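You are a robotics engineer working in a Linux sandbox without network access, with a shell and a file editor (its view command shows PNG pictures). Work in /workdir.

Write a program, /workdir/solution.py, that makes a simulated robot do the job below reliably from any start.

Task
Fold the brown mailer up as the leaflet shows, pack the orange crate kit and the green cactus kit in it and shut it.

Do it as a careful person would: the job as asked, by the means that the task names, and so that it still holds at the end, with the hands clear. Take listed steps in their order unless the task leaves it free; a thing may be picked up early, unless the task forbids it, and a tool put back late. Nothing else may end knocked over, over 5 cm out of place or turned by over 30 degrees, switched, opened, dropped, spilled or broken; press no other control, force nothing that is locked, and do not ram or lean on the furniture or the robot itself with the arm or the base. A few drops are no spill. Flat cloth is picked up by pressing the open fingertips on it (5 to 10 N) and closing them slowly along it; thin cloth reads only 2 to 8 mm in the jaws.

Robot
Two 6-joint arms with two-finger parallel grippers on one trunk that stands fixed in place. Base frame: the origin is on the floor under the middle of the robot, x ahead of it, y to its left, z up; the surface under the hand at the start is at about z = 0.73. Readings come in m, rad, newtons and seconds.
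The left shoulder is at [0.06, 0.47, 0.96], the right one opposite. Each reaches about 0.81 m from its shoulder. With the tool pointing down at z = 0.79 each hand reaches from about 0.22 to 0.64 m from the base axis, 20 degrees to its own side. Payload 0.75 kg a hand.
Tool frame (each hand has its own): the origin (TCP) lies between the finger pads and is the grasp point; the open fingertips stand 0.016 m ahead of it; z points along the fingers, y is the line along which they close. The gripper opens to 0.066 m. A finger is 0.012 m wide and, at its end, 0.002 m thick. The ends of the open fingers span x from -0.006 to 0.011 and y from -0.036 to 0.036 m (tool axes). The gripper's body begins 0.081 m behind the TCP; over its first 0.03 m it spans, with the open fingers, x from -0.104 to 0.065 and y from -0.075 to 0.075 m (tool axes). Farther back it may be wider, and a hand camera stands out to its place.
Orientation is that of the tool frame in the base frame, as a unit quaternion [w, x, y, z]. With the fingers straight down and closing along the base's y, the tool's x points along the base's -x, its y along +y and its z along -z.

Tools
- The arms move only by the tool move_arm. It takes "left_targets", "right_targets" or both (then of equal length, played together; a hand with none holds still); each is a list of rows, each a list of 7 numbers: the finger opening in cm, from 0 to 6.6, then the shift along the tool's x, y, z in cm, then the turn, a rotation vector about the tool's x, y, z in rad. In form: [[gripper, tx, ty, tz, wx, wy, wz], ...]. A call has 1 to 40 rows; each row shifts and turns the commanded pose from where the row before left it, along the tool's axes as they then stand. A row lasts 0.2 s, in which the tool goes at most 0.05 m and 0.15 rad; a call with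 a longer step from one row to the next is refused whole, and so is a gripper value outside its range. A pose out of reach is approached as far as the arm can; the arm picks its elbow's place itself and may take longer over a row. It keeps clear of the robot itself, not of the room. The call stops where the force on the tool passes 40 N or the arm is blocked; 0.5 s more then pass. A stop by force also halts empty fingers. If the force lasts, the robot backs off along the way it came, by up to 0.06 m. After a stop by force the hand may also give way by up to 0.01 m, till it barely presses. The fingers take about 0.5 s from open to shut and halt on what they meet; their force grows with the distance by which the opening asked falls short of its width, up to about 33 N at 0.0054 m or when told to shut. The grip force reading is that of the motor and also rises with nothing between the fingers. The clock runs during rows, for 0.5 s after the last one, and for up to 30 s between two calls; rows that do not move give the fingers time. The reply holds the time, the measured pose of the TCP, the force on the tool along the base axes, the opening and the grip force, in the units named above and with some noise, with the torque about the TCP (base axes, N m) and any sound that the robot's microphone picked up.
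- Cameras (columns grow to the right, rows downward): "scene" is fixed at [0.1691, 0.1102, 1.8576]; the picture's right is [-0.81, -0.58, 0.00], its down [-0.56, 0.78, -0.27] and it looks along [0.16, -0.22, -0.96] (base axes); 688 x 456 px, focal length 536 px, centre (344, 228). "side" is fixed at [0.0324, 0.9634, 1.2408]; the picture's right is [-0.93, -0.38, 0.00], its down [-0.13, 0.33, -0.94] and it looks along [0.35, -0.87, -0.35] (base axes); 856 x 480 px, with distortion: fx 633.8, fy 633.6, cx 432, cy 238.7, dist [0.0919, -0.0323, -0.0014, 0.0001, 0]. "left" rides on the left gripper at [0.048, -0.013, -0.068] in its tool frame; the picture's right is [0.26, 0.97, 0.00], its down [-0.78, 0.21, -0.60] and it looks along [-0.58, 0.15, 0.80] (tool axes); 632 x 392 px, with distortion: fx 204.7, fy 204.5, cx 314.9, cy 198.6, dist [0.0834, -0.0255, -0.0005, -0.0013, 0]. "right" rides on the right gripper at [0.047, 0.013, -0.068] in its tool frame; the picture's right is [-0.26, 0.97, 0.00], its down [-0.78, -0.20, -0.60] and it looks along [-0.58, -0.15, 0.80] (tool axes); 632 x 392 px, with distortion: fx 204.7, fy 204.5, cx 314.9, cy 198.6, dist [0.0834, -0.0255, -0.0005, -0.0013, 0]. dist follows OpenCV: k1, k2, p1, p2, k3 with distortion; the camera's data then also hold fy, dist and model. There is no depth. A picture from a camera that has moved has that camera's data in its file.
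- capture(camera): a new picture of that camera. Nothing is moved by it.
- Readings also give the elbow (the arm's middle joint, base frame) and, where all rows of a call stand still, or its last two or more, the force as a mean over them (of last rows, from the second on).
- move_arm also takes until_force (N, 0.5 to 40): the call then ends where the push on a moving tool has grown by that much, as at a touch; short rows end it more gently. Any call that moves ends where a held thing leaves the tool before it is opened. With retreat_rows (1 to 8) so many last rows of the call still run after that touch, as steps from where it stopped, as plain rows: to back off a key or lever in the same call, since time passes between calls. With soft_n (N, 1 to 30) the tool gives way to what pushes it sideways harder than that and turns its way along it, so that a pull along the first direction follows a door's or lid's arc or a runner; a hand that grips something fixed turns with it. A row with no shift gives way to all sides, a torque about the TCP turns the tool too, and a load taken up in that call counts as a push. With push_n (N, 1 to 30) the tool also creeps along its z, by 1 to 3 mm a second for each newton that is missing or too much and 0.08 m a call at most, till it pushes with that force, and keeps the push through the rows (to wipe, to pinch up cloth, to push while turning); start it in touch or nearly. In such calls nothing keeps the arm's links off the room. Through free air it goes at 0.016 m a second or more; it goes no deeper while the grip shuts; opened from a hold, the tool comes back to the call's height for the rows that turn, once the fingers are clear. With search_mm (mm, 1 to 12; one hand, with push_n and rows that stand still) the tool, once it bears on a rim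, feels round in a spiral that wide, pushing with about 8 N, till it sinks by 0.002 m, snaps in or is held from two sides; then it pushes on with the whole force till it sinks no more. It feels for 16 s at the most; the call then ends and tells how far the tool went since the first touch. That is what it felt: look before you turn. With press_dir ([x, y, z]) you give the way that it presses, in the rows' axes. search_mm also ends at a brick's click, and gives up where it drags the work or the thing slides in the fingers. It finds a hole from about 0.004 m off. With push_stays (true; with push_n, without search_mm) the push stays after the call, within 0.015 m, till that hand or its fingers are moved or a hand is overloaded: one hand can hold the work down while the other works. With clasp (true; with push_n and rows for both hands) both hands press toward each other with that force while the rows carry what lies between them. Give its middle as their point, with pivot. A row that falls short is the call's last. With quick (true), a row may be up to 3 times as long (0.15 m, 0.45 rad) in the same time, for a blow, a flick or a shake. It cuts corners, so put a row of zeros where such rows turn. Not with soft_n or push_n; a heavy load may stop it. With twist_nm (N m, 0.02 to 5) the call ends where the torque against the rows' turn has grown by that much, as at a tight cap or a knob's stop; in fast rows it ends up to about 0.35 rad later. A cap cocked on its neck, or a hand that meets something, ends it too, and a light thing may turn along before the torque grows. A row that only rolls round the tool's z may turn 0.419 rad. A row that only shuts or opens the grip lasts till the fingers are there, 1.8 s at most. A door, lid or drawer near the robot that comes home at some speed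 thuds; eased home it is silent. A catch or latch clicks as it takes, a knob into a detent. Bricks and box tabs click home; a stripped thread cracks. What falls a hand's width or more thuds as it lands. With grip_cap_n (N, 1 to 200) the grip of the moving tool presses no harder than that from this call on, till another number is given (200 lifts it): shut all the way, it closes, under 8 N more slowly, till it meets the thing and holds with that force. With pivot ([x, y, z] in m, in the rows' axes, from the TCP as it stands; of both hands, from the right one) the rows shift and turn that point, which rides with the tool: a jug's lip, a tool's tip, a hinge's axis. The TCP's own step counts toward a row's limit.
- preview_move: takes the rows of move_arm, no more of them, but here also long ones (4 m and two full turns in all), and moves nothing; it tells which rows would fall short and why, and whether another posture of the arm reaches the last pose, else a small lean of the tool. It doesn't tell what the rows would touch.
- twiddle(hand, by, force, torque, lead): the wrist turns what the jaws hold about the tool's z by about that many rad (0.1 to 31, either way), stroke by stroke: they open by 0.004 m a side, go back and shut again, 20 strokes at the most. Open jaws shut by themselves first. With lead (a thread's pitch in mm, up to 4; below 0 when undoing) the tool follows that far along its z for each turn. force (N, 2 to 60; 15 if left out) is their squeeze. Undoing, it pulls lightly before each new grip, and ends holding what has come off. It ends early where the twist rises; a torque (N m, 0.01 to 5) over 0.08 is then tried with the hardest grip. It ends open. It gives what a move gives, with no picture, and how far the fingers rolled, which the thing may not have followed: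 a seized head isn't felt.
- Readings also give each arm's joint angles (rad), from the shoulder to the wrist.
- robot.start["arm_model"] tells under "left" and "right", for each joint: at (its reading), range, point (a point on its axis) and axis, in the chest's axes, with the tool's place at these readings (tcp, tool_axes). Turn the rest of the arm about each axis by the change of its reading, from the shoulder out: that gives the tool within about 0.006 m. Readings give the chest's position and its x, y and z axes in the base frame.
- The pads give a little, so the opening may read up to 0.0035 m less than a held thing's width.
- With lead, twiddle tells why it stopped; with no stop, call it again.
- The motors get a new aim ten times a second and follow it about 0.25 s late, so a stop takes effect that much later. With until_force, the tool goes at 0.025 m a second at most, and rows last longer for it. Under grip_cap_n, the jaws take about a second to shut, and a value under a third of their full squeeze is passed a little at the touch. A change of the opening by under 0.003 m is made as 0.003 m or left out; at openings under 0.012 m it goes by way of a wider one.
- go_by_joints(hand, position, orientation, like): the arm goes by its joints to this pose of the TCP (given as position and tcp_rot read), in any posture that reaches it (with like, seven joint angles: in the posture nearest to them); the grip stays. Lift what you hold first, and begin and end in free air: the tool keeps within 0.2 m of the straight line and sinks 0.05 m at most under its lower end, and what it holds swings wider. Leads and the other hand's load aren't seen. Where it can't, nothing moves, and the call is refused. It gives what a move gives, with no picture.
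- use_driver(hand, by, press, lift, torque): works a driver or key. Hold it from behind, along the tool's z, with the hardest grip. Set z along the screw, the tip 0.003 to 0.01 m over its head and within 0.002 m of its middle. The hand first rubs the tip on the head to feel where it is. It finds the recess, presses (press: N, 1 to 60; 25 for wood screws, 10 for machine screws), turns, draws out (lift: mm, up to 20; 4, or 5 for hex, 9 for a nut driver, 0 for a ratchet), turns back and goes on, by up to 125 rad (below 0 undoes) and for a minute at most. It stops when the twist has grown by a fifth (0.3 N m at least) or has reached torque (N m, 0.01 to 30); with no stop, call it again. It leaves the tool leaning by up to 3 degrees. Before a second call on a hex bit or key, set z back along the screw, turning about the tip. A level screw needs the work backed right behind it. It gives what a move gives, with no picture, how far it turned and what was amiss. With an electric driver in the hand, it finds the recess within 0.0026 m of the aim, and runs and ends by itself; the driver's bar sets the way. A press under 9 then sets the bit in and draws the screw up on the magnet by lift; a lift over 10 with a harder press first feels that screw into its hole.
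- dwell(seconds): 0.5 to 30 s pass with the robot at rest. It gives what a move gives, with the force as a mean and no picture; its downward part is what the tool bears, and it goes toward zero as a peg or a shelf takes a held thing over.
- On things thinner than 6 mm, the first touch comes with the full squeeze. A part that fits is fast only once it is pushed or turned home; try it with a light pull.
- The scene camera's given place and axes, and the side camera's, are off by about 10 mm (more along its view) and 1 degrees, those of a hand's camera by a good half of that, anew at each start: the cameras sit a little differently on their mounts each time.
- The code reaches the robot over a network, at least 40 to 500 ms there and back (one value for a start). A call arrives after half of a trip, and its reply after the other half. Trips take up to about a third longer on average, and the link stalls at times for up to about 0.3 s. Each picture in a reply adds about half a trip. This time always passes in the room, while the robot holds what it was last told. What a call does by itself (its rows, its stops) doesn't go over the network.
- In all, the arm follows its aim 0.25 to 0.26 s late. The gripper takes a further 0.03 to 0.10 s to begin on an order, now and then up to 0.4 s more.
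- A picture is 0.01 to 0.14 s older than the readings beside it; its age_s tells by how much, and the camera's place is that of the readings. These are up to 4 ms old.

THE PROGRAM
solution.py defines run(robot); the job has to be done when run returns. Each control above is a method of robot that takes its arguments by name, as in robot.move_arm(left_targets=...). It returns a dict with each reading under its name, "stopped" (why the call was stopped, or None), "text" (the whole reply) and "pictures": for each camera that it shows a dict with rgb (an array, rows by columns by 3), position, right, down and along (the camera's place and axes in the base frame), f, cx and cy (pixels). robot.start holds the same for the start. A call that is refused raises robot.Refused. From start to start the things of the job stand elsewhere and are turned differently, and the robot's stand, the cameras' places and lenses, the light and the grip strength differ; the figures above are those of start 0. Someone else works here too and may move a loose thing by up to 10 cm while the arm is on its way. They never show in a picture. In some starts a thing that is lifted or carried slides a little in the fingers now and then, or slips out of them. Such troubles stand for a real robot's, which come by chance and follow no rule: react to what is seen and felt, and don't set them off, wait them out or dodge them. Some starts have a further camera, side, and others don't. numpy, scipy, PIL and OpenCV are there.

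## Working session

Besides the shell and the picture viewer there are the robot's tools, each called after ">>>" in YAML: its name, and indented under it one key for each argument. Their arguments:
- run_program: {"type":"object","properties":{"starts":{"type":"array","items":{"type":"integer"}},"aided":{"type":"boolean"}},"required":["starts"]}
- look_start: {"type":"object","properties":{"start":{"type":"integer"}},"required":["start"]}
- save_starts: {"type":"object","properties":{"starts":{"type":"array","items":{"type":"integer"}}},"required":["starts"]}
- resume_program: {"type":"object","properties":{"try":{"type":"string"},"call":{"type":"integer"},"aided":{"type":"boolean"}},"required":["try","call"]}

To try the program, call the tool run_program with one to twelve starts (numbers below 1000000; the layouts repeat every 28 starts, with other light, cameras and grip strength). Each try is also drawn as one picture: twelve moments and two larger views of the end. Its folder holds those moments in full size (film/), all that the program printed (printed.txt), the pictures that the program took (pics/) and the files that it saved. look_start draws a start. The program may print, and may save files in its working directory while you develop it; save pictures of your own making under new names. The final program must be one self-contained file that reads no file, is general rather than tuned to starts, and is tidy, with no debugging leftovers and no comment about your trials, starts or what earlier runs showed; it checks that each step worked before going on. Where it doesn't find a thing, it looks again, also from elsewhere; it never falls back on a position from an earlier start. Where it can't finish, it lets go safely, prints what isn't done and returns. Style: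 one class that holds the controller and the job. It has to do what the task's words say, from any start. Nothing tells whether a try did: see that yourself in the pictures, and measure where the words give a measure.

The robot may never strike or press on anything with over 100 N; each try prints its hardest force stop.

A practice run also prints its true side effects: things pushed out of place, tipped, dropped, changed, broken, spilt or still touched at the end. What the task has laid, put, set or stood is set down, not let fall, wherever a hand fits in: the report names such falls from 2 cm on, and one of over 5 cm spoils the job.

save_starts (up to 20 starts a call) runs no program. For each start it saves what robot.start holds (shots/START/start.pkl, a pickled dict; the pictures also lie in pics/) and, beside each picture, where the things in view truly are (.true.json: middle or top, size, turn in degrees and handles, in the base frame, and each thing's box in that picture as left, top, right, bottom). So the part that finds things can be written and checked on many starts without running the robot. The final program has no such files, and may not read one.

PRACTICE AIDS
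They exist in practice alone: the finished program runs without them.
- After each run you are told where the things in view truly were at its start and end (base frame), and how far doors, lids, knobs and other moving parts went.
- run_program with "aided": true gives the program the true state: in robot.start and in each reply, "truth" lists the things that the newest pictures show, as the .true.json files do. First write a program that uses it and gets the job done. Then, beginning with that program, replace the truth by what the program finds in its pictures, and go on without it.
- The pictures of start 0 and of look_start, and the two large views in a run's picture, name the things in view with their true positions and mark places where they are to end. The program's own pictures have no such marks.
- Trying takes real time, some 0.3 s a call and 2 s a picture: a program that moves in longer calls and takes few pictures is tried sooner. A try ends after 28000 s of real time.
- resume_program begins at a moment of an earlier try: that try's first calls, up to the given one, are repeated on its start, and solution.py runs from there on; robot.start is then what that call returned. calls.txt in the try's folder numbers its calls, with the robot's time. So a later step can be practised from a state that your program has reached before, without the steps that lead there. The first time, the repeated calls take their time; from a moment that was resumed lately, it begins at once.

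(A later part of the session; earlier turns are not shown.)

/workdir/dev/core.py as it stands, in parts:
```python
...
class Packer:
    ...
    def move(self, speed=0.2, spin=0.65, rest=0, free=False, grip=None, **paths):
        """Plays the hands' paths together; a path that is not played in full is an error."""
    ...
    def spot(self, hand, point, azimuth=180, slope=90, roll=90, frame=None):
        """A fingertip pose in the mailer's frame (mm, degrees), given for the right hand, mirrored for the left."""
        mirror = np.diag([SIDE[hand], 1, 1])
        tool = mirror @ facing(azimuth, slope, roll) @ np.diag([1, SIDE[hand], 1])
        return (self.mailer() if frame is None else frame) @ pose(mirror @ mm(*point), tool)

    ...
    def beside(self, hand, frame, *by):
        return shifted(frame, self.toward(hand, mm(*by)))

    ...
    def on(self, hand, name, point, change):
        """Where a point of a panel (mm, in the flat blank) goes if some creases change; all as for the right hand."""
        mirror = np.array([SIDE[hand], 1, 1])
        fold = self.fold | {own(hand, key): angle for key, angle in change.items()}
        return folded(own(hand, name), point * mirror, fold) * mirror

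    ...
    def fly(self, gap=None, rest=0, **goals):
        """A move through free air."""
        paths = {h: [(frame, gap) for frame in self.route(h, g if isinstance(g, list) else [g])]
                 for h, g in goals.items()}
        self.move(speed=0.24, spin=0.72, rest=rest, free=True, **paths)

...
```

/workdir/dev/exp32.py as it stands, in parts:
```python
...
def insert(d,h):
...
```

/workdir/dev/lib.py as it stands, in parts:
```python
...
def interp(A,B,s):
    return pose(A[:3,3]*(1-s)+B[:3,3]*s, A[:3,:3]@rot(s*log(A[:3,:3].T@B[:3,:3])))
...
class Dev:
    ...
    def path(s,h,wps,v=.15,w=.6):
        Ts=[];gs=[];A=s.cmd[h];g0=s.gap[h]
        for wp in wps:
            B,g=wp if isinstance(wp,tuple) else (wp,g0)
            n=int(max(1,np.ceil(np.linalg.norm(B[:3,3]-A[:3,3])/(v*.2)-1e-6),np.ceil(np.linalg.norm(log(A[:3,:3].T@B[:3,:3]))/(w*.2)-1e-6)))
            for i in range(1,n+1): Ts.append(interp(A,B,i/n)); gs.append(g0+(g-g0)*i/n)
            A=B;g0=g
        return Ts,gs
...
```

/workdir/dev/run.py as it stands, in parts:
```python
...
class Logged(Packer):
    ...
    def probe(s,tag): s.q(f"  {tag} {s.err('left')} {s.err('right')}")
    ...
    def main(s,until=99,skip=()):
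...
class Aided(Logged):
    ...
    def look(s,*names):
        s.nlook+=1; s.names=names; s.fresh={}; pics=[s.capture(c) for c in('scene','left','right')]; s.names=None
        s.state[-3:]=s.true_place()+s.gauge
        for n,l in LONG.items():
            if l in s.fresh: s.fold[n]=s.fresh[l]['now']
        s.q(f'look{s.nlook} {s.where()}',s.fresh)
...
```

```bash
cd /workdir && cat src/r_walls.py src/s_sides.py src/v_lid.py src/x_job.py
```

```text
# Where the box stands for its walls, for rolling its sides and for packing: each is limited by the arms' reach.
WALLS_AT, SIDES_AT, PACKING_AT = (0.378, -0.05), (0.397, -0.028), (0.365, -0.015)
# Pushing the lid over from behind. By the back wall's angle: the fingertip's radius, azimuth, slope and roll.
PUSH = np.array([(42, 104, 189, 14, 24), (60, 90, 196, 16, 22), (80, 72, 201, 22, 24), (100, 60, 202, 23, 24),
                 (120, 55, 205, 28, 24), (140, 52, 206, 33, 27), (170, 50, 207, 39, 28)], float)


class Walls:
    def lift_lid(self):
        """Bends a wing up as a handle and lifts the lid and the back wall by it."""
        def handle(back, gap=0, depth=22):
            point = self.on("right", "wing", (76.5 + depth, 180, 1.5), {"back": back, "wing": 90})
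            return self.spot("right", point, 90, 84 - 0.62 * back, 0), gap

        key = self.swinger("right", "wing", 183, 90)
        self.fly(gap=OPEN, left=self.spot("left", (100, 100, 120), 160, 70, 70),
                 right=self.spot("right", (150, 120, 90), 180, 79, 90))
        self.hold("left", (40, 170), 150, 57, 60)
        self.fold.update(back=0, lid=0)
        if self.fold["right wing"] < 20:
            self.pry("right", key, 55.5, 80, 9)
            self.fold["right wing"] = 36
        self.fly(gap=OPEN, right=key(75, 45, 15)[0])
        self.look("right wing")
        expect(self.fold["right wing"] > 15, "the wing did not come up")
        self.move(speed=0.15, right=[key(72, 8), key(45, 12)])
        self.move(speed=0.08, right=[key(45, 35, gap=0.06), key(45, 55, gap=0.05), key(45, 70, gap=0.04),
                                     handle(0, 0.02, 30), handle(0, 0.012)])
        self.fold["right wing"] = 90
        expect(self.pinch("right"), "the jaws missed the wing")
        self.lift("left", by=30)
        self.hold("left", (55, -20), 175, 58, 0)
        self.move(speed=0.07, rest=10, right=[handle(a) for a in np.linspace(0, 98, 11)[1:]])
        self.move(speed=0.07, right=[handle(a) for a in np.linspace(98, 45, 6)[1:]])
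        self.grip("right", 0.03)
        self.fold.update({"back": 42, "right wing": 52})
        self.move(right=(handle(45)[0] @ pose(mm(0, 0, -60)), 0.05))
        self.stand_by("right")
        self.look("back", "right wing")
        if self.fold["back"] > 30:
            self.drag("left", WALLS_AT)
        self.lift("left", by=50)
        self.stand_by("left")
        return self.fold["back"] > 30

    def lever_front(self):
        """Starts the front wall: one fingertip stands on the floor while the other squeezes the edge and tilts up."""
        def edge(radius, height):
            return self.swinger("right", "front", 45, -90, 81)(radius, 0, height)[0]

        def tilted(angle, gap=0.065):
            tool = self.spot("right", (0, 0, 0), 90, 87.4 + angle, -90)[:3, :3]
            across = tool[:, 1] * np.sign(tool[:, 1] @ out)
            return pose(pad - across * 0.033 if angle < 0 else pad - out * 0.0655 + mm(0, 0, 3) + across * gap / 2, tool)

        self.fly(gap=OPEN, left=self.spot("left", (170, -20, 110), 180, 80, 0),
                 right=[self.spot("right", (130, -20, 130), 180, 85, 0), self.spot("right", (60, -80, 80), 90, 85, -90),
                        edge(72.5, 25)])
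        self.look()
        self.move(speed=0.04, right=[edge(72.5, -1.5), edge(54.5, -1.5)])
        out, down, tip = self.toward("right", [0, -1, 0]), np.array([0, 0, -19.0]), self.tip("right")
        pad = np.r_[(tip[:3, 3] + tip[:3, 1] * np.sign(tip[:3, 1] @ out) * 0.033)[:2], TABLE]
        self.move(right=[(tilted(-5), OPEN, down / 2), (tilted(-2), OPEN, down), (tilted(0), OPEN, down)])
        for top in (26, 36, 36):
            self.move(grip=9, right=(tilted(0), 0.044, down))
            gap = self.readings["right_finger_gap"]
            self.move(grip=15, spin=0.5, rest=2, right=[(tilted(a, gap), 0.044, down) for a in np.linspace(1.5, top, 7)])
            self.move(spin=0.6, right=[(tilted(top - 14, gap), 0.044, down), (tilted(top - 20), OPEN, down),
                                       (tilted(0), OPEN, down)])
        self.move(grip=200, speed=0.1, right=[tilted(0), shifted(tilted(0), out * 0.008 + mm(0, 0, 50))])
        self.fold["front"] = 23
        self.fly(right=[self.spot("right", (110, -70, 100), 90, 85, -90), self.spot("right", (160, -20, 130), 180, 85, 0)])
        self.look("front")
        return self.fold["front"] > 12

    def fold_back(self):
        """Pushes the back wall far over; the lid meets the holding hand and bends back instead of going along."""
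        def at(angle, x=48):
            radius, *tool = (np.interp(angle, PUSH[:, 0], column) for column in PUSH.T[1:])
            point = self.on("right", "back", (x, 56.5 + radius, -3), {"back": angle})
            push = np.interp(angle, [start, 90, 115, 130], [0, 2, 2.5, 5])
            return self.spot("right", point, *tool), 0, push * self.toward("right", turn(0, angle)[:, 2])

        start = min(self.fold["back"], self.fold["back"] + self.fold["lid"] / 2)
        self.fly(gap=0, right=[self.spot("right", (170, 0, 120), 190, 60, 60),
                               self.spot("right", (180, 80, 110), 190, 30, 40), at(start - 10, 170)[0]],
                 left=[self.spot("left", (130, -30, 110), 180, 80, 0), self.spot("left", (30, -45, 80), 90, 65, -90)])
        self.hold("left", (0, -40), 90, 56, -90, force=20)
        self.drag("left", WALLS_AT, 0.025)
        self.move(speed=0.1, right=[at(start - 10, 160)[0], at(start - 10)[0]])
        self.move(speed=0.07, rest=15, right=[at(a) for a in np.linspace(start, 165, 14)])
        self.move(speed=0.1, right=[at(a)[0] for a in np.linspace(165, 66, 8)[1:]])
        self.move(right=at(66, 170)[0])
        self.fold.update(back=74, lid=-10)
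        self.lift("left", by=75)
        self.fly(left=self.spot("left", (60, -95, 85), 90, 79, -90), right=self.spot("right", (190, 40, 120), 190, 40, 50))
        self.look("back", "lid")
        return self.fold["back"] > 64

    def fold_front(self):
        """Sweeps the front wall up and far over."""
        def at(angle, gap=OPEN, off=0, depth=14):
            key = self.swinger("left", "front", 55, -90)
            if angle >= 79:
                return key(63.5 - depth, angle, gap=gap)[:2]
            frame = key(63.5, angle, gap=gap)[0]
            across = frame[:3, 1] * np.sign(frame[2, 1])
            frame = shifted(frame, (frame[:3, 2] * depth - across * off) / 1000)
            return shifted(frame, [0, 0, max(TABLE + 0.001 - frame[2, 3] + across[2] * gap / 2, 0)]), gap

        def push(angle):
            force = np.interp(angle, [start, start + 12], [0, 3]) * turn(0, -angle)[:, 2]
            force[1] += np.interp(angle, [20, 35, 70], [1.5, 2, 0])
            return *at(angle, np.interp(angle, [40, 90], [OPEN, 0.025])), self.toward("left", force)

        self.fly(left=self.spot("left", (55, -95, 85), 90, 79, -90),
                 right=[self.spot("right", (180, 30, 120), 190, 45, 55), self.spot("right", (100, 20, 90), 180, 55, 80)])
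        self.hold("right", (70, 24), 178, 56, 83, force=21)
        start = self.fold["front"]
        self.move(speed=0.1, left=[at(start, off=9, depth=-25), at(start, off=9)])
        self.move(speed=0.07, rest=15, left=[push(a) for a in np.linspace(start, 155, 16)])
        self.move(speed=0.1, left=[at(a, 0.025) for a in np.linspace(155, 68, 6)[1:]] + [at(68, 0.025, depth=-25)])
        self.fold["front"] = 77
        self.fly(left=[self.spot("left", (130, -70, 130), 90, 79, -90), self.spot("left", (170, -20, 140), 180, 80, 0)])
        self.lift("right", by=20)
        self.move(right=self.beside("right", self.goal["right"][0], 45, -20, 60))
        self.stand_by(*HANDS)
        self.look("front")
        return self.fold["front"] > 64

    def hold_floor(self, hand, x, y, slope, place, within):
        """Stands two fingertips on the floor between the walls, and keeps the box in its place."""
        self.fly(gap=0.026, **{hand: [self.spot(hand, (150, 0, 130), 180, 60, 90),
                                      self.spot(hand, (x + 25, y, 120), 180, slope, 180)]})
        self.hold(hand, (x, y), 180, slope, 180, gap=0.026, force=18)
        self.drag(hand, place, within)

    def leave_floor(self, hand):
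        self.lift(hand, by=100)
        self.fly(**{hand: self.spot(hand, (150, 0, 130), 180, 60, 90)})

    def fold_ears(self, hand):
        """Folds one end's ears in, and lays the wing flat again that served as a handle."""
        wing, ears = own(hand, "wing"), [own(hand, wall + " ear") for wall in ("back", "front")]
        self.hold_floor(OTHER[hand], 5, -10, 72, WALLS_AT, 0.025)
        if self.fold[wing] > 14:
            self.fly(**{hand: self.spot(hand, (190, 20, 190), 180, 60, 20)})
            self.crease(hand, "wing", (112, 186), 232, 1, -32, -2, 86 - self.fold["back"])
            self.stand_by(hand)
        self.fly(gap=0, **{hand: self.spot(hand, (190, 30, 85), 180, 31, 25)})
        for wall, ear in zip(("back", "front"), ears):
            if self.fold[ear] < 55:
                self.fold_ear(hand, wall)
        self.leave_floor(OTHER[hand])
        self.stand_by(*HANDS)
        self.look(wing, *ears, "back", "front")
        return self.fold[wing] < 14 and min(self.fold[ear] for ear in ears) > 55

    def fold_ear(self, hand, wall):
        ear, sign = wall + " ear", 1 if wall == "back" else -1

        def at(angle, radius=40, *by):
            lean = np.interp(angle, [0, 40], [self.fold[wall], 85])
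            point = self.on(hand, ear, (85 + radius, sign * 92.5, -3), {ear: angle, wall: lean})
            frame = self.spot(hand, point, 180 + sign * np.interp(angle, [0, 90, 150], [8, -5, -8]), 31, 25)
            return self.beside(hand, frame, *by) if by else frame

        self.fly(gap=0, **{hand: at(-28, 38, 55, 0, 25)})
        self.look(wall)
        self.move(speed=0.15, **{hand: at(-28, 38)})
        self.move(speed=0.07, **{hand: [at(a) for a in np.linspace(-10, 158, 12)]})
        self.move(speed=0.06, **{hand: [at(a) for a in np.linspace(158, 60, 5)[1:]]})
        self.move(**{hand: at(60, 40, 70, 0, 25)})
        self.fold[own(hand, ear)] = 78
        self.fold[wall] -= 6
class Sides:
    def raise_side(self, hand):
        """Pries a side flap up and swings it against the ears; it springs back to where the jaws can get under it."""
        def under(outer, top, inner, along):
            x, z = ([88, 1.5] + 63 * ray(outer) + 7 * ray(outer + top)
                    + along * ray(outer + top + inner) + 3.5 * ray(outer + top + inner - 90))
            return self.spot(hand, (x, 0, max(z, 3)), 180, 45, 90)

        outer, top, inner = (own(hand, name) for name in ("outer", "top", "inner"))
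        self.fly(gap=OPEN, **{hand: self.spot(hand, (190, 0, 120), 180, 80, 90)})
        self.hold_floor(OTHER[hand], 15, -14, 68, SIDES_AT, 0.02 if self.latched else 0.008)
        if self.fold[inner] + self.fold[top] + 2 * self.fold[outer] < 7:
            self.pry(hand, self.swinger(hand, "inner", 0, 90), 62, 42, 8)
            self.fold[inner] = 10
        first = under(0, 0, 10, 50)
        self.fly(gap=0, **{hand: [self.spot(hand, (250, 0, 55), 180, 55, 90), self.beside(hand, first, 30, 0, -4)]})
        self.move(speed=0.07, **{hand: [raised(first, -4), under(6, 5, 20, 42), under(20, 8, 30, 38), under(40, 8, 30, 38),
                                        under(60, 8, 28, 38), under(80, 8, 28, 38)]})
        self.move(speed=0.12, **{hand: [under(60, 5, 20, 38), under(40, 0, 15, 38), under(30, 0, 10, 42)]})
        self.fold.update({outer: 32, top: 6, inner: 19})
        self.fly(gap=0.057, **{hand: [self.beside(hand, under(30, 0, 10, 42), 45, 0, -10),
                                      self.spot(hand, (255, -10, 90), 180, 50, 90)]})
        self.look(outer, top, inner)
        if self.fold[outer] < 18:
            self.leave_floor(OTHER[hand])
        return self.fold[outer] >= 18

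    def pull_upright(self, hand, wall, force):
        """Pinches a wall's ear from above and draws the wall upright by it; the pinch presses the box down."""
        ear, sign = wall + " ear", 1 if wall == "back" else -1

        def at(angle, height=0):
            point = self.on(hand, ear, (123, sign * (89 - 2.5 * sign), 1.5), {wall: angle, ear: 90})
            frame = self.spot(hand, point + [0, -0.18 * height, height], 180, 90, -90)
            return frame @ pose(rotation=turn(1, angle - 70 if wall == "back" else 98 - angle))

        self.fly(gap=0.056, **{hand: at(self.fold[wall], 45)})
        self.look(wall)
        start = self.fold[wall]
        self.move(speed=0.12, **{hand: [self.beside(hand, at(start), 3, 0, 0), (at(start), 0.012)]})
        expect(self.pinch(hand), f"the jaws missed the {ear}")
        self.move(speed=0.05, spin=0.4, rest=1,
                  **{hand: [(at(a), 0, [0, 0, -force * n / 3]) for n, a in enumerate(np.linspace(start, 94, 4))]})
        self.fold[wall] = 92
        return at

    def roll_side(self, hand):
        """Stands the outer wall up, rolls the inner wall over the ears and presses its tabs into the floor."""
        holder, first = OTHER[hand], not self.latched
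        if first:
            self.lift(holder, by=100)
            self.fly(gap=0.04, **{holder: [self.spot(holder, (70, -40, 140), 180, 85, 150),
                                           self.spot(holder, (90, -40, 140), 180, 90, 0)]})
            at = self.pull_upright(holder, "front", 3)
            self.move(speed=0.02, spin=0.2, **{holder: at(87)})
            self.grip(holder, 0.04)
            self.move(speed=0.1, **{holder: at(87, 45)})
            self.fold["front"] = 83
            self.pull_upright(holder, "back", 10)
        self.roll_over(hand)
        if first:
            self.move(**{holder: self.goal[holder][0]})
            self.grip(holder, 0.035)
            self.move(speed=0.1, **{holder: self.goal[holder][0] @ pose(mm(0, 0, -65))})
            self.fly(**{holder: self.spot(holder, (120, -40, 140), 180, 90, 0)})
        else:
            if hand in self.latched:
                self.drag(holder, PACKING_AT)
            self.leave_floor(holder)
        self.stand_by(*HANDS)
        self.look(*(own(hand, name) for name in ("outer", "top", "inner")), "back", "front")
        return hand in self.latched

    def roll_over(self, hand):
        def jaws(pad, slope, gap, force):
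            x, z = pad + gap / 2 * ray(slope + 90)
            frame = self.spot(hand, (x, np.interp(slope, [58, 85], [-16, -9]), z), 180, slope, 90)
            frame = frame @ pose(rotation=turn(1, np.interp(slope, [50, 80], [-5, -21])))
            return frame, gap / 1000, self.toward(hand, [force[0], 0, force[1]])

        def swing(outer, slope, below, push=0.0):
            pad = [88, 1.5] + 63 * ray(outer) + 1.5 * ray(outer - 90) - below * ray(max(slope, outer))
            return jaws(np.maximum(pad, 1.5), slope, 57, push * ray(outer + 90))

        def close(height, slope, gap, down=2.0, inward=0.0):
            return jaws(np.array([89.5, height]), slope, gap, (-inward, -down))

        start = self.angle(hand, "outer")
        entry = swing(start, 44, 6)[0]
        self.fly(gap=0.057, **{hand: [self.beside(hand, entry, 85, 0, 10), self.beside(hand, entry, 60, 0, 3)]})
        self.move(speed=0.08, **{hand: self.beside(hand, entry, 12, 0, -3)})
        keys = [(40, 44, 10, 1.5), (55, 46, 12, 1.5), (70, 50, 13, 1.5), (82, 54, 14, 2), (91, 57, 16, 2.5)]
        self.move(speed=0.07, **{hand: [swing(start, 44, 6)] + [swing(*key) for key in keys if key[0] > start]})
        self.probe("up")
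        self.fold.update({own(hand, "outer"): 90, own(hand, "top"): 81, own(hand, "inner"): 98,
                          own(hand, "back ear"): 90, own(hand, "front ear"): 90})
        self.move(speed=0.04, **{hand: [close(43, 64, 50, 1.5, 1), close(38, 70, 44, 2, 1), close(33, 76, 36, 2, 1)]})
        self.probe("in")
        self.move(speed=0.04, **{hand: [close(30, 82, 27, 2, 1), close(28, 87, 20), close(28, 90, 15)]})
        self.probe("in")
        frame, self.heard = close(28, 90, 10)[0], ""
        for force in (3, 8):
            self.move(**{hand: (frame, 0.015, [0, 0, -3])})
            self.grip(hand, 0)
            self.move(rest=1, **{hand: (frame, 0, [0, 0, -force])})
            self.probe("shut")
            self.move(**{hand: frame})
            self.grip(hand, 0.025)
            self.probe("opened")
            if "click" in self.heard:
                break
        self.move(speed=0.1, **{hand: raised(frame, 58)})
        if "click" not in self.heard:
            self.tamp(hand)
        if "click" in self.heard:
            self.latched.add(hand)
        self.fly(**{hand: self.spot(hand, (150, -25, 130), 180, 80, 80)})

    def tamp(self, hand):
        """Presses on a rolled wall from above, harder and harder, until its tabs drop in."""
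        rim = self.spot(hand, (84.5, -7, 67), 180, 86, 90) @ pose(rotation=turn(1, -21))
        self.grip(hand, 0)
        self.fly(**{hand: raised(rim, 14)})
        for force in (4, 8, 14, 20):
            self.move(speed=0.04, rest=2, **{hand: [rim, (rim, 0, [0, 0, -force])]})
            self.probe(f"tamp {force}")
            if "click" in self.heard:
                break
        self.lift(hand, by=30)

    def fold_side(self, hand):
        return self.raise_side(hand) and self.roll_side(hand)
class Lid:
    def hold_rim(self, hand):
        """Stands two fingertips on a finished side wall, in place of the other hand's."""
        if OTHER[hand] in self.on_rim:
            self.leave_rim(OTHER[hand])
            self.fly(**{OTHER[hand]: self.spot(OTHER[hand], (170, -40, 140), 180, 55, 120)})
        if hand in self.on_rim:
            return
        self.fly(gap=0.045, **{hand: [self.spot(hand, (170, -40, 140), 180, 55, 120),
                                      self.spot(hand, (111, -16, 102), 176, 50, 180)]})
        self.look()
        rim = self.spot(hand, (86, -16, 67), 176, 50, 180)
        self.move(speed=0.06, **{hand: [self.beside(hand, rim, 2, 0, 8), rim, (rim, None, [0, 0, -17])]})
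        self.on_rim.add(hand)

    def leave_rim(self, hand):
        rim = self.goal[hand][0]
        self.on_rim.discard(hand)
        self.move(speed=0.1, **{hand: [rim, self.beside(hand, rim, 45, -5, 40)]})

    def fold_wing(self, hand):
        """Folds a wing so far against the lid that it comes back square."""
        wing = own(hand, "wing")

        def at(x, ahead, gap):
            return self.nip(hand, "lid", (x, 186), 208, lift=ahead - gap / 2), gap / 1000

        self.hold_rim(OTHER[hand])
        if self.fold[wing] < 25:
            self.fly(gap=0.04, **{hand: self.spot(hand, (190, 20, 190), 180, 60, 20)})
            self.crease(hand, "wing", (113, 186), 245, 1, 85, 44)
        self.fly(gap=0.056, **{hand: at(150, 25, 56)[0]})
        self.look("lid", wing)
        expect(self.fold[wing] > 20, "the wing did not stay bent")
        ahead = 42 * np.sin(rad(min(self.fold[wing], 75))) - 6
        keys = [(100, max(ahead, 29), 56), (78, 40, 56), (58, 38, 56), (54, 36, 40), (44, 29, 32), (42, 18, 21)]
        self.move(speed=0.12, **{hand: [at(145, ahead, 56), at(125, ahead, 56)]})
        self.move(speed=0.06, rest=2, **{hand: [at(*key) for key in keys + [(42, 6, 8)]]})
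        self.move(speed=0.05, **{hand: [at(*key) for key in keys[:0:-1] + [(100, 42, 56), (140, 42, 56)]]})
        self.fold[wing] = 89
        self.stand_by(hand)
        self.look("lid", wing)
        return self.fold[wing] > 84

    def bend_tuck(self, hand):
        self.hold_rim(OTHER[hand])
        self.fly(gap=0.04, **{hand: self.spot(hand, (190, 20, 210), 180, 45, 90)})
        self.crease(hand, "tuck", (55, 258), 190, -1, 108, 58)
        self.stand_by(hand)
        self.look("lid", "tuck")
        return self.fold["tuck"] > 42

    def astride(self, hand, middle, lean, gap, force=(0, 0)):
        """A key frame with the jaws across the lid's hinge line; their middle and the force are given as (y, z)."""
        frame = self.spot(hand, (22, *middle), 90, 90 - lean, -90) @ pose(rotation=turn(1, -25))
        return frame, gap / 1000, self.toward(hand, [0, *force])

    def tuck_in(self, hand):
        """Cages the lid's front corner between the fingertips and swings it down until the tuck is behind the wall."""
        start = 180 - self.fold["back"] - self.fold["lid"]

        def lean(slope):
            return np.interp(slope, [16, 35, 50, 80, 98], [18, 24, 20, 5, -4])

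        def key(slope, along, ahead, gap, inward=0.0, forward=0.0):
            front = along * ray(180 - slope) + ahead * ray(270 - slope)
            force = forward * ray(270 - slope) - inward * unit(front)
            return self.astride(hand, HINGE + front + gap / 2 * ray(lean(slope)), lean(slope), gap, force)

        def caged(slope):
            ahead = 40 * np.cos(rad(90 - slope - lean(slope))) - 1.5
            radius = np.interp(slope, [14, 35], [103, 101])
            return key(slope, np.sqrt(radius ** 2 - ahead ** 2), ahead, 40, 2.5, np.interp(slope, [60, 80], [2.3, 1.3]))

        self.fly(gap=0.062, **{hand: [self.spot(hand, (160, 30, 240), 180, 50, 0), key(start, 162, 38, 62)[0]]})
        self.move(speed=0.06, **{hand: [key(start, 132, 41, 62), key(start, 112, 45, 62, 1.5),
                                        key(start, 94, 41, 62, 2.5), caged(start)]})
        self.fold["tuck"] = 118
        for slopes in np.array_split(np.linspace(start, 14, 10)[1:], 3):
            self.move(speed=0.06, **{hand: [caged(slope) for slope in slopes]})
            self.fold["lid"] = 90 - slopes[-1]
            expect(self.lag(hand) < 0.02, "the lid does not swing down")
        self.move(speed=0.05, **{hand: [self.on_lid(hand, 14, 10, 52, 2), self.on_lid(hand, 12, 6, 66, 2)]})

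    def on_lid(self, hand, slope, lean, gap, force):
        """A key frame with the rear fingertip on the lid."""
        rear = HINGE + 69 * ray(180 - slope) + 1.5 * ray(90 - slope)
        return self.astride(hand, rear - gap / 2 * ray(lean), lean, gap, (0, -force))

    def shut_lid(self, hand):
        holder = OTHER[hand]
        self.hold_rim(holder)
        self.tuck_in(hand)
        self.leave_rim(holder)
        self.move(speed=0.05, rest=2, **{hand: [self.on_lid(hand, 0, 3, 66, 4), self.on_lid(hand, 0, 3, 66, 10)]})
        self.lift(hand, by=80)
        self.stand_by(hand, holder)
        self.fold.update(lid=90, tuck=90)
        self.look("lid", "tuck")
        return self.fold["lid"] > 85
class Job:
    def steps(self):
        yield "find the mailer", self.find_mailer
        yield "calibrate the arms", self.calibrate
        yield "move the kits aside", self.park_kits
        yield "lay the blank square", self.place_blank
        yield "calibrate the arms", self.calibrate
        yield "lift the lid", self.lift_lid
        yield "lift the front wall", self.lever_front
        yield "fold the back wall", self.fold_back
        yield "fold the front wall", self.fold_front
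        for hand in ("right", "left"):
            yield f"fold the {hand} ears", self.fold_ears, hand
        for hand in ("right", "left"):
            yield f"fold the {hand} side wall", self.fold_side, hand
        for name in KITS:
            yield f"pack the {name} kit", self.pack, name
        yield "fold the left wing", self.fold_wing, "left"
        yield "bend the tuck flap", self.bend_tuck, "right"
        yield "fold the right wing", self.fold_wing, "right"
        yield "shut the lid", self.shut_lid, "right"

    def attempt(self, what, step, *arguments):
        """Tries a step until its check passes; after a mishap the hands let go and it is seen how things stand."""
        for _ in range(3):
            try:
                if step(*arguments):
                    return
                trouble = "its check failed"
            except RuntimeError as error:
                trouble = str(error)
                self.probe("mishap: " + trouble)
                self.on_rim.clear()
                self.withdraw()
                self.look(*PANELS)
        raise RuntimeError(f"could not {what}: {trouble}")

    def probe(self, tag):
        pass
```

```bash
cd /workdir && cat dev/run.py dev/data.py dev/looks.py; ls; ls dev | head -80; ls tries 2>/dev/null | tail -20
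```

```text
"""development harness: logging, checkpoints, and stand-ins for sight that use the truth"""
import pickle,os,glob,time,traceback
from core import *
import core
cv2.setNumThreads(1)
np.set_printoptions(precision=1,suppress=True,linewidth=170)
LONG={'front':'front wall','back':'back wall','lid':'lid','tuck':'tuck flap'}
for h in HANDS: LONG.update({f'{h} outer':f'{h} outer wall',f'{h} top':f'{h} wall top',f'{h} inner':f'{h} inner wall',f'{h} wing':f'{h} lid wing',f'{h} front ear':f'{h} front ear',f'{h} back ear':f'{h} back ear'})
SHORT={n:(''.join(w[0] for w in n.split()) if ' ' in n else {'front':'F','back':'B','lid':'L','tuck':'T'}[n]) for n in LONG}
KITNAME={'orange':'orange crate kit','green':'green cactus kit'}
class Spy:
    def __init__(s,robot,dev): s._r=robot; s._d=dev; s.start=robot.start; s.Refused=robot.Refused
    def __getattr__(s,n):
        f=getattr(s._r,n)
        def g(**k):
            r=f(**k); s._d.spy(n,k,r); return r
        return g
class Logged(Packer):
    SKIP=('robot','out','log','pics','readings','truth','seen','fresh','t0')
    def __init__(s,robot):
        s.out=open('log.txt','w'); s.truth={}; s.seen={}; s.fresh={}; s.log=[]; s.pics=[]; s.ncall=0; s.nlook=0; s.step=0; s.names=None; s.t0=time.time()
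        s.spy('start',{},robot.start); Packer.__init__(s,Spy(robot,s))
    def p(s,*a): print(*a,file=s.out,flush=True)
    def spy(s,n,k,r):
        if n!='start': s.ncall+=1
        if 'truth' in r:
            s.seen={t['name'].replace('brown mailer ',''):t for t in r['truth']}; s.truth.update(s.seen); s.fresh.update(s.seen)
        if r.get('stopped'): s.p('   STOPPED',s.where(),r['stopped'][:90])
        for l in r.get('text','').split('\n'):
            if n!='start' and any(w in l for w in('sound','heard','short','click','thud')): s.p('   TEXT',s.where(),l[:140])
        if n=='capture':
            c=k['camera']; p=r['pictures'][c]; name=f'p{len(s.pics):03d}_{c}.png'; cv2.imwrite(name,p['rgb'][:,:,::-1])
            s.pics.append({a:b for a,b in p.items() if a!='rgb'}|dict(file=name,camera=c,look=s.nlook,step=s.step,names=s.names,where=s.where(),truth=dict(s.seen),joints={h:s.joints[h].copy() for h in HANDS},state=s.state.copy(),spread=s.spread.copy(),fold=dict(s.fold),tcp={h:s.read_tcp(h) for h in HANDS},gaps={h:s.readings[h+'_finger_gap'] for h in HANDS},shoulder=s.shoulder,ncall=s.ncall))
        else: s.log.append({a:b for a,b in r.items() if a not in('pictures','text','arm_model')})
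    def where(s):
        st=[f for f in traceback.extract_stack() if f.filename.endswith('core.py') and f.name not in('move','play','attempt','capture','fly','look')]
        return '>'.join(f'{f.name}' for f in st[-2:])+(f':{st[-1].lineno}' if st else '')
    def save(s): pickle.dump((s.log,s.pics),open('log.pkl','wb'))
    def angles(s,T): return ' '.join(f"{SHORT[n]}={T[l]['now']:.0f}" for n,l in LONG.items() if l in T and abs(T[l]['now'])>2.5)
    def q(s,tag='',T=None):
        m=s.truth.get('brown mailer')
        s.p(f"{s.ncall} {s.readings['clock']:.0f}s",tag,'|',*(['%.0f,%.0f,%.0f'%(m['centre'][0]*1000,m['centre'][1]*1000,m['yaw'])+(f" tilt{m['tilt']}" if m['tilt'] else ''),s.angles(T or s.seen)] if m else []))
    def err(s,h):
        T=s.tip(h);G=s.goal[h][0]; e=s.mailer()[:3,:3].T@(T-G)[:3,3]*1000; return f"{h[0]}e{e[0]:.0f},{e[1]:.0f},{e[2]:.0f} g{s.readings[h+'_finger_gap']*1000:.1f}"
    def probe(s,tag): s.q(f"  {tag} {s.err('left')} {s.err('right')}")
    def mark(s):
        pickle.dump({k:v for k,v in s.__dict__.items() if k not in s.SKIP}|{'truth':s.truth},open(f'ck_{s.step:02d}_{s.readings["clock"]:.1f}.pkl','wb'))
    def resume(s):
        c=s.readings['clock']
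        if c>0:
            n=os.getcwd().split('start')[-1].split('_')[0]
            f=min(sorted(glob.glob(f'/workdir/runs/*_start{n}/ck_*_*.pkl'))[::-1],key=lambda f:abs(float(f[:-4].split('_')[-1])-c))
            t=s.truth; s.__dict__.update(pickle.load(open(f,'rb'))); s.truth.update(t); s.note(s.readings); s.p('resumed',f,c)
    def main(s,until=99,skip=()):
        try:
            s.resume()
            for i,(what,*step) in enumerate(s.steps()):
                if i<s.step or i in skip: continue
                if i>until: break
                s.step=i; s.note(s.robot.dwell(seconds=.5)); s.mark(); s.p(f'== {i} {what} (call {s.ncall}, {s.readings["clock"]:.0f}s, real {time.time()-s.t0:.0f}s cpu {time.process_time():.0f}s)')
                s.attempt(what,*step); s.save()
            s.step=i; s.note(s.robot.dwell(seconds=.5)); s.mark(); s.p(f'== END (call {s.ncall}, {s.readings["clock"]:.0f}s, real {time.time()-s.t0:.0f}s cpu {time.process_time():.0f}s)')
        except RuntimeError as e: s.p('GAVE UP',e)
        except Exception: s.p(traceback.format_exc()[-900:])
        finally: s.save()
    def true_place(s):
        m=s.truth['brown mailer']; return np.array([*m['centre'][:2],rad(m['yaw'])])
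    def true_kit(s,name):
        t=s.truth[KITNAME[name]]; return pose([*t['centre'][:2],t['foot_top_z'][0]],turn(2,t['yaw']-90))
class Aided(Logged):
    gauge=np.zeros(3)
    def regauge(s): s.gauge=s.state[-3:]-s.true_place(); s.gauge[2]=0
    def calibrate(s):
        ok=Packer.calibrate(s); s.regauge(); s.p('   gauge',s.gauge*1000,'yaw',np.degrees(wrap(s.state[-1]-s.true_place()[2])).round(1)); return ok
    def look(s,*names):
        s.nlook+=1; s.names=names; s.fresh={}; pics=[s.capture(c) for c in('scene','left','right')]; s.names=None
        s.state[-3:]=s.true_place()+s.gauge
        for n,l in LONG.items():
            if l in s.fresh: s.fold[n]=s.fresh[l]['now']
        s.q(f'look{s.nlook} {s.where()}',s.fresh)
    def find_kit(s,name,hand,near):
        s.nlook+=1; s.names=(name,); s.capture(hand); s.names=None
        K=shifted(s.true_kit(name),s.gauge*[1,1,0]); K=min((K,K@pose(rotation=turn(2,180))),key=lambda k:apart(k,near)[1]); s.kits[name]=K
        t=s.truth[KITNAME[name]]; s.p('   kit',name,hand,t['centre'],t['yaw'],t['tilt']); return K
    def locate_kit(s,name):
        s.nlook+=1; s.names=(name,); s.capture('scene'); s.capture('left'); s.names=None
        s.kits[name]=shifted(s.true_kit(name),s.gauge*[1,1,0]); return s.kits[name]
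    def packed(s,name):
        K=inv(s.mailer())@shifted(s.true_kit(name),s.gauge*[1,1,0]); s.p('   packed',name,K[:3,3]*1000,s.truth[KITNAME[name]]['tilt']); return abs(K[0,3])<.06 and abs(K[1,3])<.02
"""recorded looks, for work on the tracker"""
import sys; sys.path.insert(0,'/workdir/dev')
from run import *
class Off(Packer):
    def __init__(s): pass
def looks(run,start):
    d=glob.glob(f'/workdir/runs/{int(run):03d}_start{start}')[0]; log,pics=pickle.load(open(d+'/log.pkl','rb')); out={}
    for p in pics:
        p['path']=d+'/'+p['file']
        if p['names'] is not None and not(p['names'] and p['names'][0] in KITS): out.setdefault(p['look'],[]).append(p)
    return out,pics
def load(p):
    p=dict(p); p['rgb']=cv2.imread(p['path'])[:,:,::-1].copy(); p['given']=given_pose(p); c=p['camera']; p['all joints']=p['joints']
    if c in HANDS: p['given']=inv(p['tcp'][c]@pose(FINGERTIP))@p['given']; p['joints']=p['joints'][c]
    return p
def offline(ps):
    p=ps[0]; d=Off(); d.state=p['state'].copy(); d.spread=p['spread'].copy(); d.fold=dict(p['fold']); d.shoulder=p['shoulder']; d.joints=dict(p['joints']); d.latched=set()
    d.readings={h+'_finger_gap':p['gaps'][h] for h in HANDS}; return d
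def truth(ps):
    T={}
    for p in ps: T.update(p['truth'])
    m=T.get('brown mailer'); place=np.array([*m['centre'][:2],rad(m['yaw'])]) if m else None
    return place,{n:T[l]['now'] for n,l in LONG.items() if l in T}
def overlay(d,p,zoom=3,size=(700,460),centre=(0,.02,.04),both=True,cam=None):
    cam=inv(d.camera_pose(p)) if cam is None else cam; c=pixels(p,apply(cam@d.mailer(),np.array(centre)))
    M=np.array([[zoom,0,size[0]/2-zoom*c[0]],[0,zoom,size[1]/2-zoom*c[1]]]); im=cv2.warpAffine(p['rgb'][:,:,::-1].copy(),M,size,flags=cv2.INTER_CUBIC); raw=im.copy()
    for n,F in panel_frames(d.fold).items():
        for z,col in((.003,(0,255,0)),(0,(255,0,0)))[:1+both]:
            o=corners(n,z); o=np.vstack([np.linspace(a,b,int(norm(a-b)/.006)+2) for a,b in zip(o,np.roll(o,-1,0))])
            X=apply(cam@d.mailer()@F,o)
            for u in pixels(p,X[X[:,2]>.01])@M[:,:2].T+M[:,2]:
                if 0<=u[0]<size[0] and 0<=u[1]<size[1]: cv2.circle(im,(int(u[0]*8),int(u[1]*8)),8,col,-1,cv2.LINE_AA,3)
    return raw,im
"""python3 dev/looks.py run start look... : the pictures of these looks, one row each"""
import sys,pickle,glob,cv2,numpy as np
d=glob.glob(f'/workdir/runs/{int(sys.argv[1]):03d}_start{sys.argv[2]}')[0]; log,pics=pickle.load(open(d+'/log.pkl','rb')); rows=[]
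for n in map(int,sys.argv[3:]):
    r=[cv2.imread(d+'/'+p['file']) for p in pics if p['look']==n and p['names'] is not None]
    r=[cv2.resize(i,(int(i.shape[1]*310/i.shape[0]),310),interpolation=cv2.INTER_AREA) for i in r]; r=np.hstack(r); rows.append(np.pad(r,((0,0),(0,max(0,1500-r.shape[1])),(0,0)))[:,:1500])
cv2.imwrite('/workdir/tmp/a.png',np.vstack(rows))
dev
pics
runs
shots
solution.py
src
start0
tmp
D
DF
DRY
K
L
__pycache__
build.py
core.py
data.py
dbg.py
dry.py
ed.py
exp1.py
exp10.py
exp11.py
exp12.py
exp13.py
exp14.py
exp15.py
exp16.py
exp17.py
exp18.py
exp19.py
exp2.py
exp20.py
exp21.py
exp22.py
exp23.py
exp24.py
exp25.py
exp26.py
exp27.py
exp28.py
exp29.py
exp3.py
exp30.py
exp31.py
exp32.py
exp33.py
exp34.py
exp35.py
exp36.py
exp37.py
exp38.py
exp4.py
exp5.py
exp6.py
exp7.py
exp8.py
exp9.py
flat.py
geo.py
kin.py
lib.py
looks.py
mock.py
run.py
show.py
tile.py
```

```bash
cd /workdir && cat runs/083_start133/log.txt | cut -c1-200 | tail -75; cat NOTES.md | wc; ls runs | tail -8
```

```text
== 0 find the mailer (call 1, 1s, real 1s cpu 0s)
== 1 calibrate the arms (call 4, 8s, real 10s cpu 1s)
23 35s   calibrated {'scene': np.int64(1), 'left': np.int64(6), 'right': np.int64(6)} le-4,0,-4 g66.1 re4,1,1 g66.1 | 297,-45,-93 
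   gauge [-0.3 -6.5  0. ] yaw -0.8
== 2 move the kits aside (call 24, 40s, real 59s cpu 5s)
   kit orange left [0.491, 0.193, 0.738] -96.0 0
== 3 lay the blank square (call 45, 78s, real 115s cpu 6s)
49 82s look7 place_blank>press_blank:844 | 297,-45,-93 
55 90s look8 place_blank>press_blank:856 | 342,-39,-97 
59 94s look9 place_blank>press_blank:844 | 342,-39,-97 
65 102s look10 place_blank>press_blank:856 | 340,-37,-92 
== 4 calibrate the arms (call 66, 105s, real 161s cpu 6s)
85 130s   calibrated {'scene': np.int64(1), 'left': np.int64(5), 'right': np.int64(6)} le-1,-0,-1 g65.7 re-1,-2,1 g65.7 | 340,-37,-92 
   gauge [-0.4 -6.1  0. ] yaw -0.3
== 5 lift the lid (call 86, 135s, real 199s cpu 9s)
91 139s look11 lift_lid>hold:699 | 340,-37,-92 
96 144s look12 lift_lid>pry:744 | 341,-38,-92 
104 156s look13 lift_lid:983 | 341,-38,-92 rw=37
112 169s look14 lift_lid>hold:699 | 341,-37,-92 rw=90
121 188s look15 lift_lid:998 | 341,-41,-92 B=39
125 191s look16 lift_lid>drag:721 | 379,-42,-92 B=36
== 6 lift the front wall (call 128, 199s, real 312s cpu 10s)
132 202s look17 lever_front:1018 | 379,-41,-92 B=36
148 243s look18 lever_front:1032 | 389,-39,-93 rw=51
== 7 fold the back wall (call 149, 246s, real 387s cpu 11s)
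154 252s look19 fold_back>hold:699 | 389,-39,-93 F=24 B=36 rw=51
164 274s look20 fold_back:1056 | 390,-40,-93 F=24 B=73 rw=51
== 8 fold the front wall (call 165, 278s, real 428s cpu 11s)
170 281s look21 fold_front>hold:699 | 390,-40,-93 F=24 B=73 L=-7 rw=51
181 304s look22 fold_front:1087 | 402,-38,-100 lfe=-6 rw=51 rfe=-6
== 9 fold the right ears (call 182, 307s, real 479s cpu 11s)
187 312s look23 hold_floor>hold:699 | 402,-38,-100 F=74 B=70 L=-7 lfe=-6 rw=51 rfe=-6
193 320s look24 fold_ears>crease:764 | 402,-38,-100 F=74 B=70 L=-7 lfe=-6 rw=51 rfe=-6
204 341s look25 fold_ears>fold_ear:1128 | 402,-38,-100 F=74 B=71 lfe=-6 rw=-3 rfe=-6
212 354s look26 fold_ears>fold_ear:1128 | 402,-38,-100 F=74 B=59 L=-8 lfe=-6 rfe=-6 rbe=73
222 374s look27 fold_ears:1115 | 419,-29,-89 lfe=-6 rw=-3 rfe=10 rbe=73
227 381s look28 hold_floor>hold:699 | 419,-29,-89 F=80 B=60 L=-8 lfe=-6 rfe=10 rbe=73
232 387s look29 hold_floor>drag:721 | 362,-44,-91 F=80 B=60 L=-8 lfe=-6 rw=-3 rfe=10 rbe=72
237 394s look30 fold_ears>fold_ear:1128 | 362,-44,-91 F=80 B=60 L=-8 lfe=-6 rfe=10 rbe=72
247 413s look31 fold_ears:1115 | 390,-28,-79 L=-7 lfe=-6 rfe=16 rbe=72
252 421s look32 hold_floor>hold:699 | 390,-28,-79 F=80 B=62 L=-7 lfe=-6 rw=-3 rfe=16 rbe=72
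258 429s look33 fold_ears>fold_ear:1128 | 390,-29,-79 F=80 B=63 L=-7 lfe=-6 rfe=16 rbe=72
268 448s look34 fold_ears:1115 | 390,-29,-79 lfe=-6 rw=-3 rfe=70 rbe=72
== 10 fold the left ears (call 269, 451s, real 714s cpu 13s)
274 456s look35 hold_floor>hold:699 | 390,-29,-79 F=70 B=63 L=-7 lfe=-6 rw=-3 rfe=70 rbe=72
280 465s look36 fold_ears>fold_ear:1128 | 390,-29,-79 F=70 B=63 lfe=-6 rfe=70 rbe=72
288 478s look37 fold_ears>fold_ear:1128 | 390,-29,-79 F=70 B=60 L=-7 lfe=-6 lbe=74 rfe=70 rbe=72
   TEXT fold_ears>fold_ear:1129 left hand out of reach, approached as far as the arm can: row 1 (row 1: the arm would meet the robot's body; short by 0.02 m and 0.0 rad)
289 480s   mishap: a pose is out of reach le0,0,0 g0.0 re1,3,1 g25.8 | 390,-29,-79 F=70 B=60 L=-7 lfe=-6 lbe=74 rfe=70 rbe=72
   TEXT withdraw:776 left hand out of reach, approached as far as the arm can: row 1 (row 1: the arm would meet the robot's body; short by 0.004 m and 0.0 rad)
GAVE UP a pose is out of reach
     69    1784   10532
081_start49
082_start49
083_start112
083_start113
083_start117
083_start123
083_start133
083_start139
```

```bash
cd /workdir && cat > solution.py <<'E'
import sys; sys.path.insert(0,'/workdir/dev')
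from run import *
class X(Aided):
    def fold_ear(self, hand, wall):
        if wall=='back': return Aided.fold_ear(self,hand,wall)
        ear, sign = wall + " ear", 1 if wall == "back" else -1
        def at(angle, radius=40, *by):
            lean = np.interp(angle, [0, 40], [self.fold[wall], 85])
            point = self.on(hand, ear, (85 + radius, sign * 92.5, -3), {ear: angle, wall: lean})
            frame = self.spot(hand, point, 180 + sign * np.interp(angle, [0, 90, 150], [8, -5, -8]), 31, 25)
            return self.beside(hand, frame, *by) if by else frame
        self.fly(gap=0, **{hand: at(-28, 38, 55, 0, 25)})
        self.look(wall)
        self.move(speed=0.15, **{hand: at(-28, 38)}); self.look(); self.probe('in')
        for a in np.array_split(np.linspace(-10, 158, 12),6):
            self.move(speed=0.07, **{hand: [at(b) for b in a]}); self.look(); self.probe(f'{a[-1]:.0f} q={self.joints[hand]}')
        raise ValueError
def run(robot):
    X(robot).main(until=9)
E
```

```text
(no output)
```

>>> resume_program:
  try: "083_start133"
  call: 182
  aided: true

```text
start 133: the program ran to its end; ended at 380 s after 59 calls; force stops 0; side effects: mailer is still touched; mailer front is still touched; mailer right front ear is still touched; picture: runs/084_start133/film.png
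truly, at the start (base frame, m): brown mailer middle [0.297, -0.045, 0.731], turned -93.0 degrees; orange crate kit middle [0.491, 0.193, 0.738], turned -96.0 degrees; brown mailer inside top [0.301, -0.046, 0.733], turned -93.0 degrees; green cactus kit middle [0.346, 0.296, 0.739], turned -103.0 degrees; brown mailer left inner wall middle [0.308, 0.143, 0.731], turned to 0.0 degrees (shut 90.0, open 0.0); brown mailer left wall top middle [0.306, 0.109, 0.731], turned to 0.0 degrees (shut 90.0, open 0.0); brown mailer left outer wall middle [0.304, 0.074, 0.731], turned to -0.0 degrees (shut 90.0, open 0.0); pink-potted cactus middle [0.43, 0.365, 0.753], turned -81.0 degrees; brown mailer left back ear middle [0.39, 0.059, 0.731], turned to 0.0 degrees (shut 90.0, open 0.0); blue-potted cactus middle [0.49, 0.365, 0.745], turned -63.0 degrees; brown mailer left lid wing middle [0.477, 0.044, 0.731], turned to 0.0 degrees (shut 90.0, open 0.0); brown mailer left front ear middle [0.217, 0.07, 0.731], turned to -0.0 degrees (shut 90.0, open 0.0); red-potted cactus middle [0.43, 0.425, 0.745], turned -90.0 degrees; brown mailer front wall middle [0.209, -0.04, 0.731], turned to 0.0 degrees (shut 90.0, open 0.0); white-potted cactus middle [0.55, 0.365, 0.749], turned -45.0 degrees; brown mailer right outer wall middle [0.29, -0.165, 0.731], turned to -0.0 degrees (shut 90.0, open 0.0)
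truly, at the end (base frame, m): brown mailer middle [0.459, 0.013, 0.732], turned -64.0 degrees; orange crate kit middle [0.345, 0.414, 0.738], turned 45.0 degrees; brown mailer inside top [0.462, 0.015, 0.734], turned -64.0 degrees; green cactus kit middle [0.346, 0.296, 0.739], turned -103.0 degrees; brown mailer right front ear middle [0.468, -0.102, 0.761], turned to 25.3 degrees (shut 90.0, open 0.0); brown mailer front wall middle [0.412, -0.01, 0.763], turned to 98.3 degrees (shut 90.0, open 0.0); brown mailer right outer wall middle [0.511, -0.095, 0.732], turned to -1.6 degrees (shut 90.0, open 0.0); brown mailer back wall middle [0.524, 0.045, 0.759], turned to 58.6 degrees (shut 90.0, open 0.0); brown mailer right wall top middle [0.526, -0.127, 0.731], turned to 1.5 degrees (shut 90.0, open 0.0); brown mailer right back ear middle [0.545, -0.047, 0.771], turned to 73.3 degrees (shut 90.0, open 0.0); brown mailer left front ear middle [0.362, 0.088, 0.761], turned to -5.6 degrees (shut 90.0, open 0.0); brown mailer left outer wall middle [0.406, 0.121, 0.732], turned to 0.7 degrees (shut 90.0, open 0.0); brown mailer right inner wall middle [0.541, -0.157, 0.732], turned to 0.0 degrees (shut 90.0, open 0.0); brown mailer left back ear middle [0.476, 0.144, 0.757], turned to -1.0 degrees (shut 90.0, open 0.0); brown mailer left wall top middle [0.391, 0.152, 0.732], turned to -0.1 degrees (shut 90.0, open 0.0); brown mailer lid middle [0.57, 0.067, 0.829], turned to -7.4 degrees (shut 90.0, open 0.0)
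truly, parts that move: brown mailer left inner wall turns from 90 (shut) to 0 (open) degrees: 0 at the start, 0 to 0 on the way, -0 at the end; brown mailer left wall top turns from 90 (shut) to 0 (open) degrees: 0 at the start, -0.1 to 0 on the way, -0.1 at the end; brown mailer left outer wall turns from 90 (shut) to 0 (open) degrees: -0 at the start, -0 to 0.8 on the way, 0.7 at the end; brown mailer left back ear turns from 90 (shut) to 0 (open) degrees: 0 at the start, -3.9 to 0.3 on the way, -1 at the end; brown mailer left lid wing turns from 90 (shut) to 0 (open) degrees: 0 at the start, 0 to 0.3 on the way, 0.3 at the end; brown mailer left front ear turns from 90 (shut) to 0 (open) degrees: -0 at the start, -19.3 to 1.4 on the way, -5.6 at the end; brown mailer front wall turns from 90 (shut) to 0 (open) degrees: 0 at the start, 0 to 143.6 on the way, 98.3 at the end; brown mailer right outer wall turns from 90 (shut) to 0 (open) degrees: -0 at the start, -1.7 to 0.6 on the way, -1.6 at the end
```

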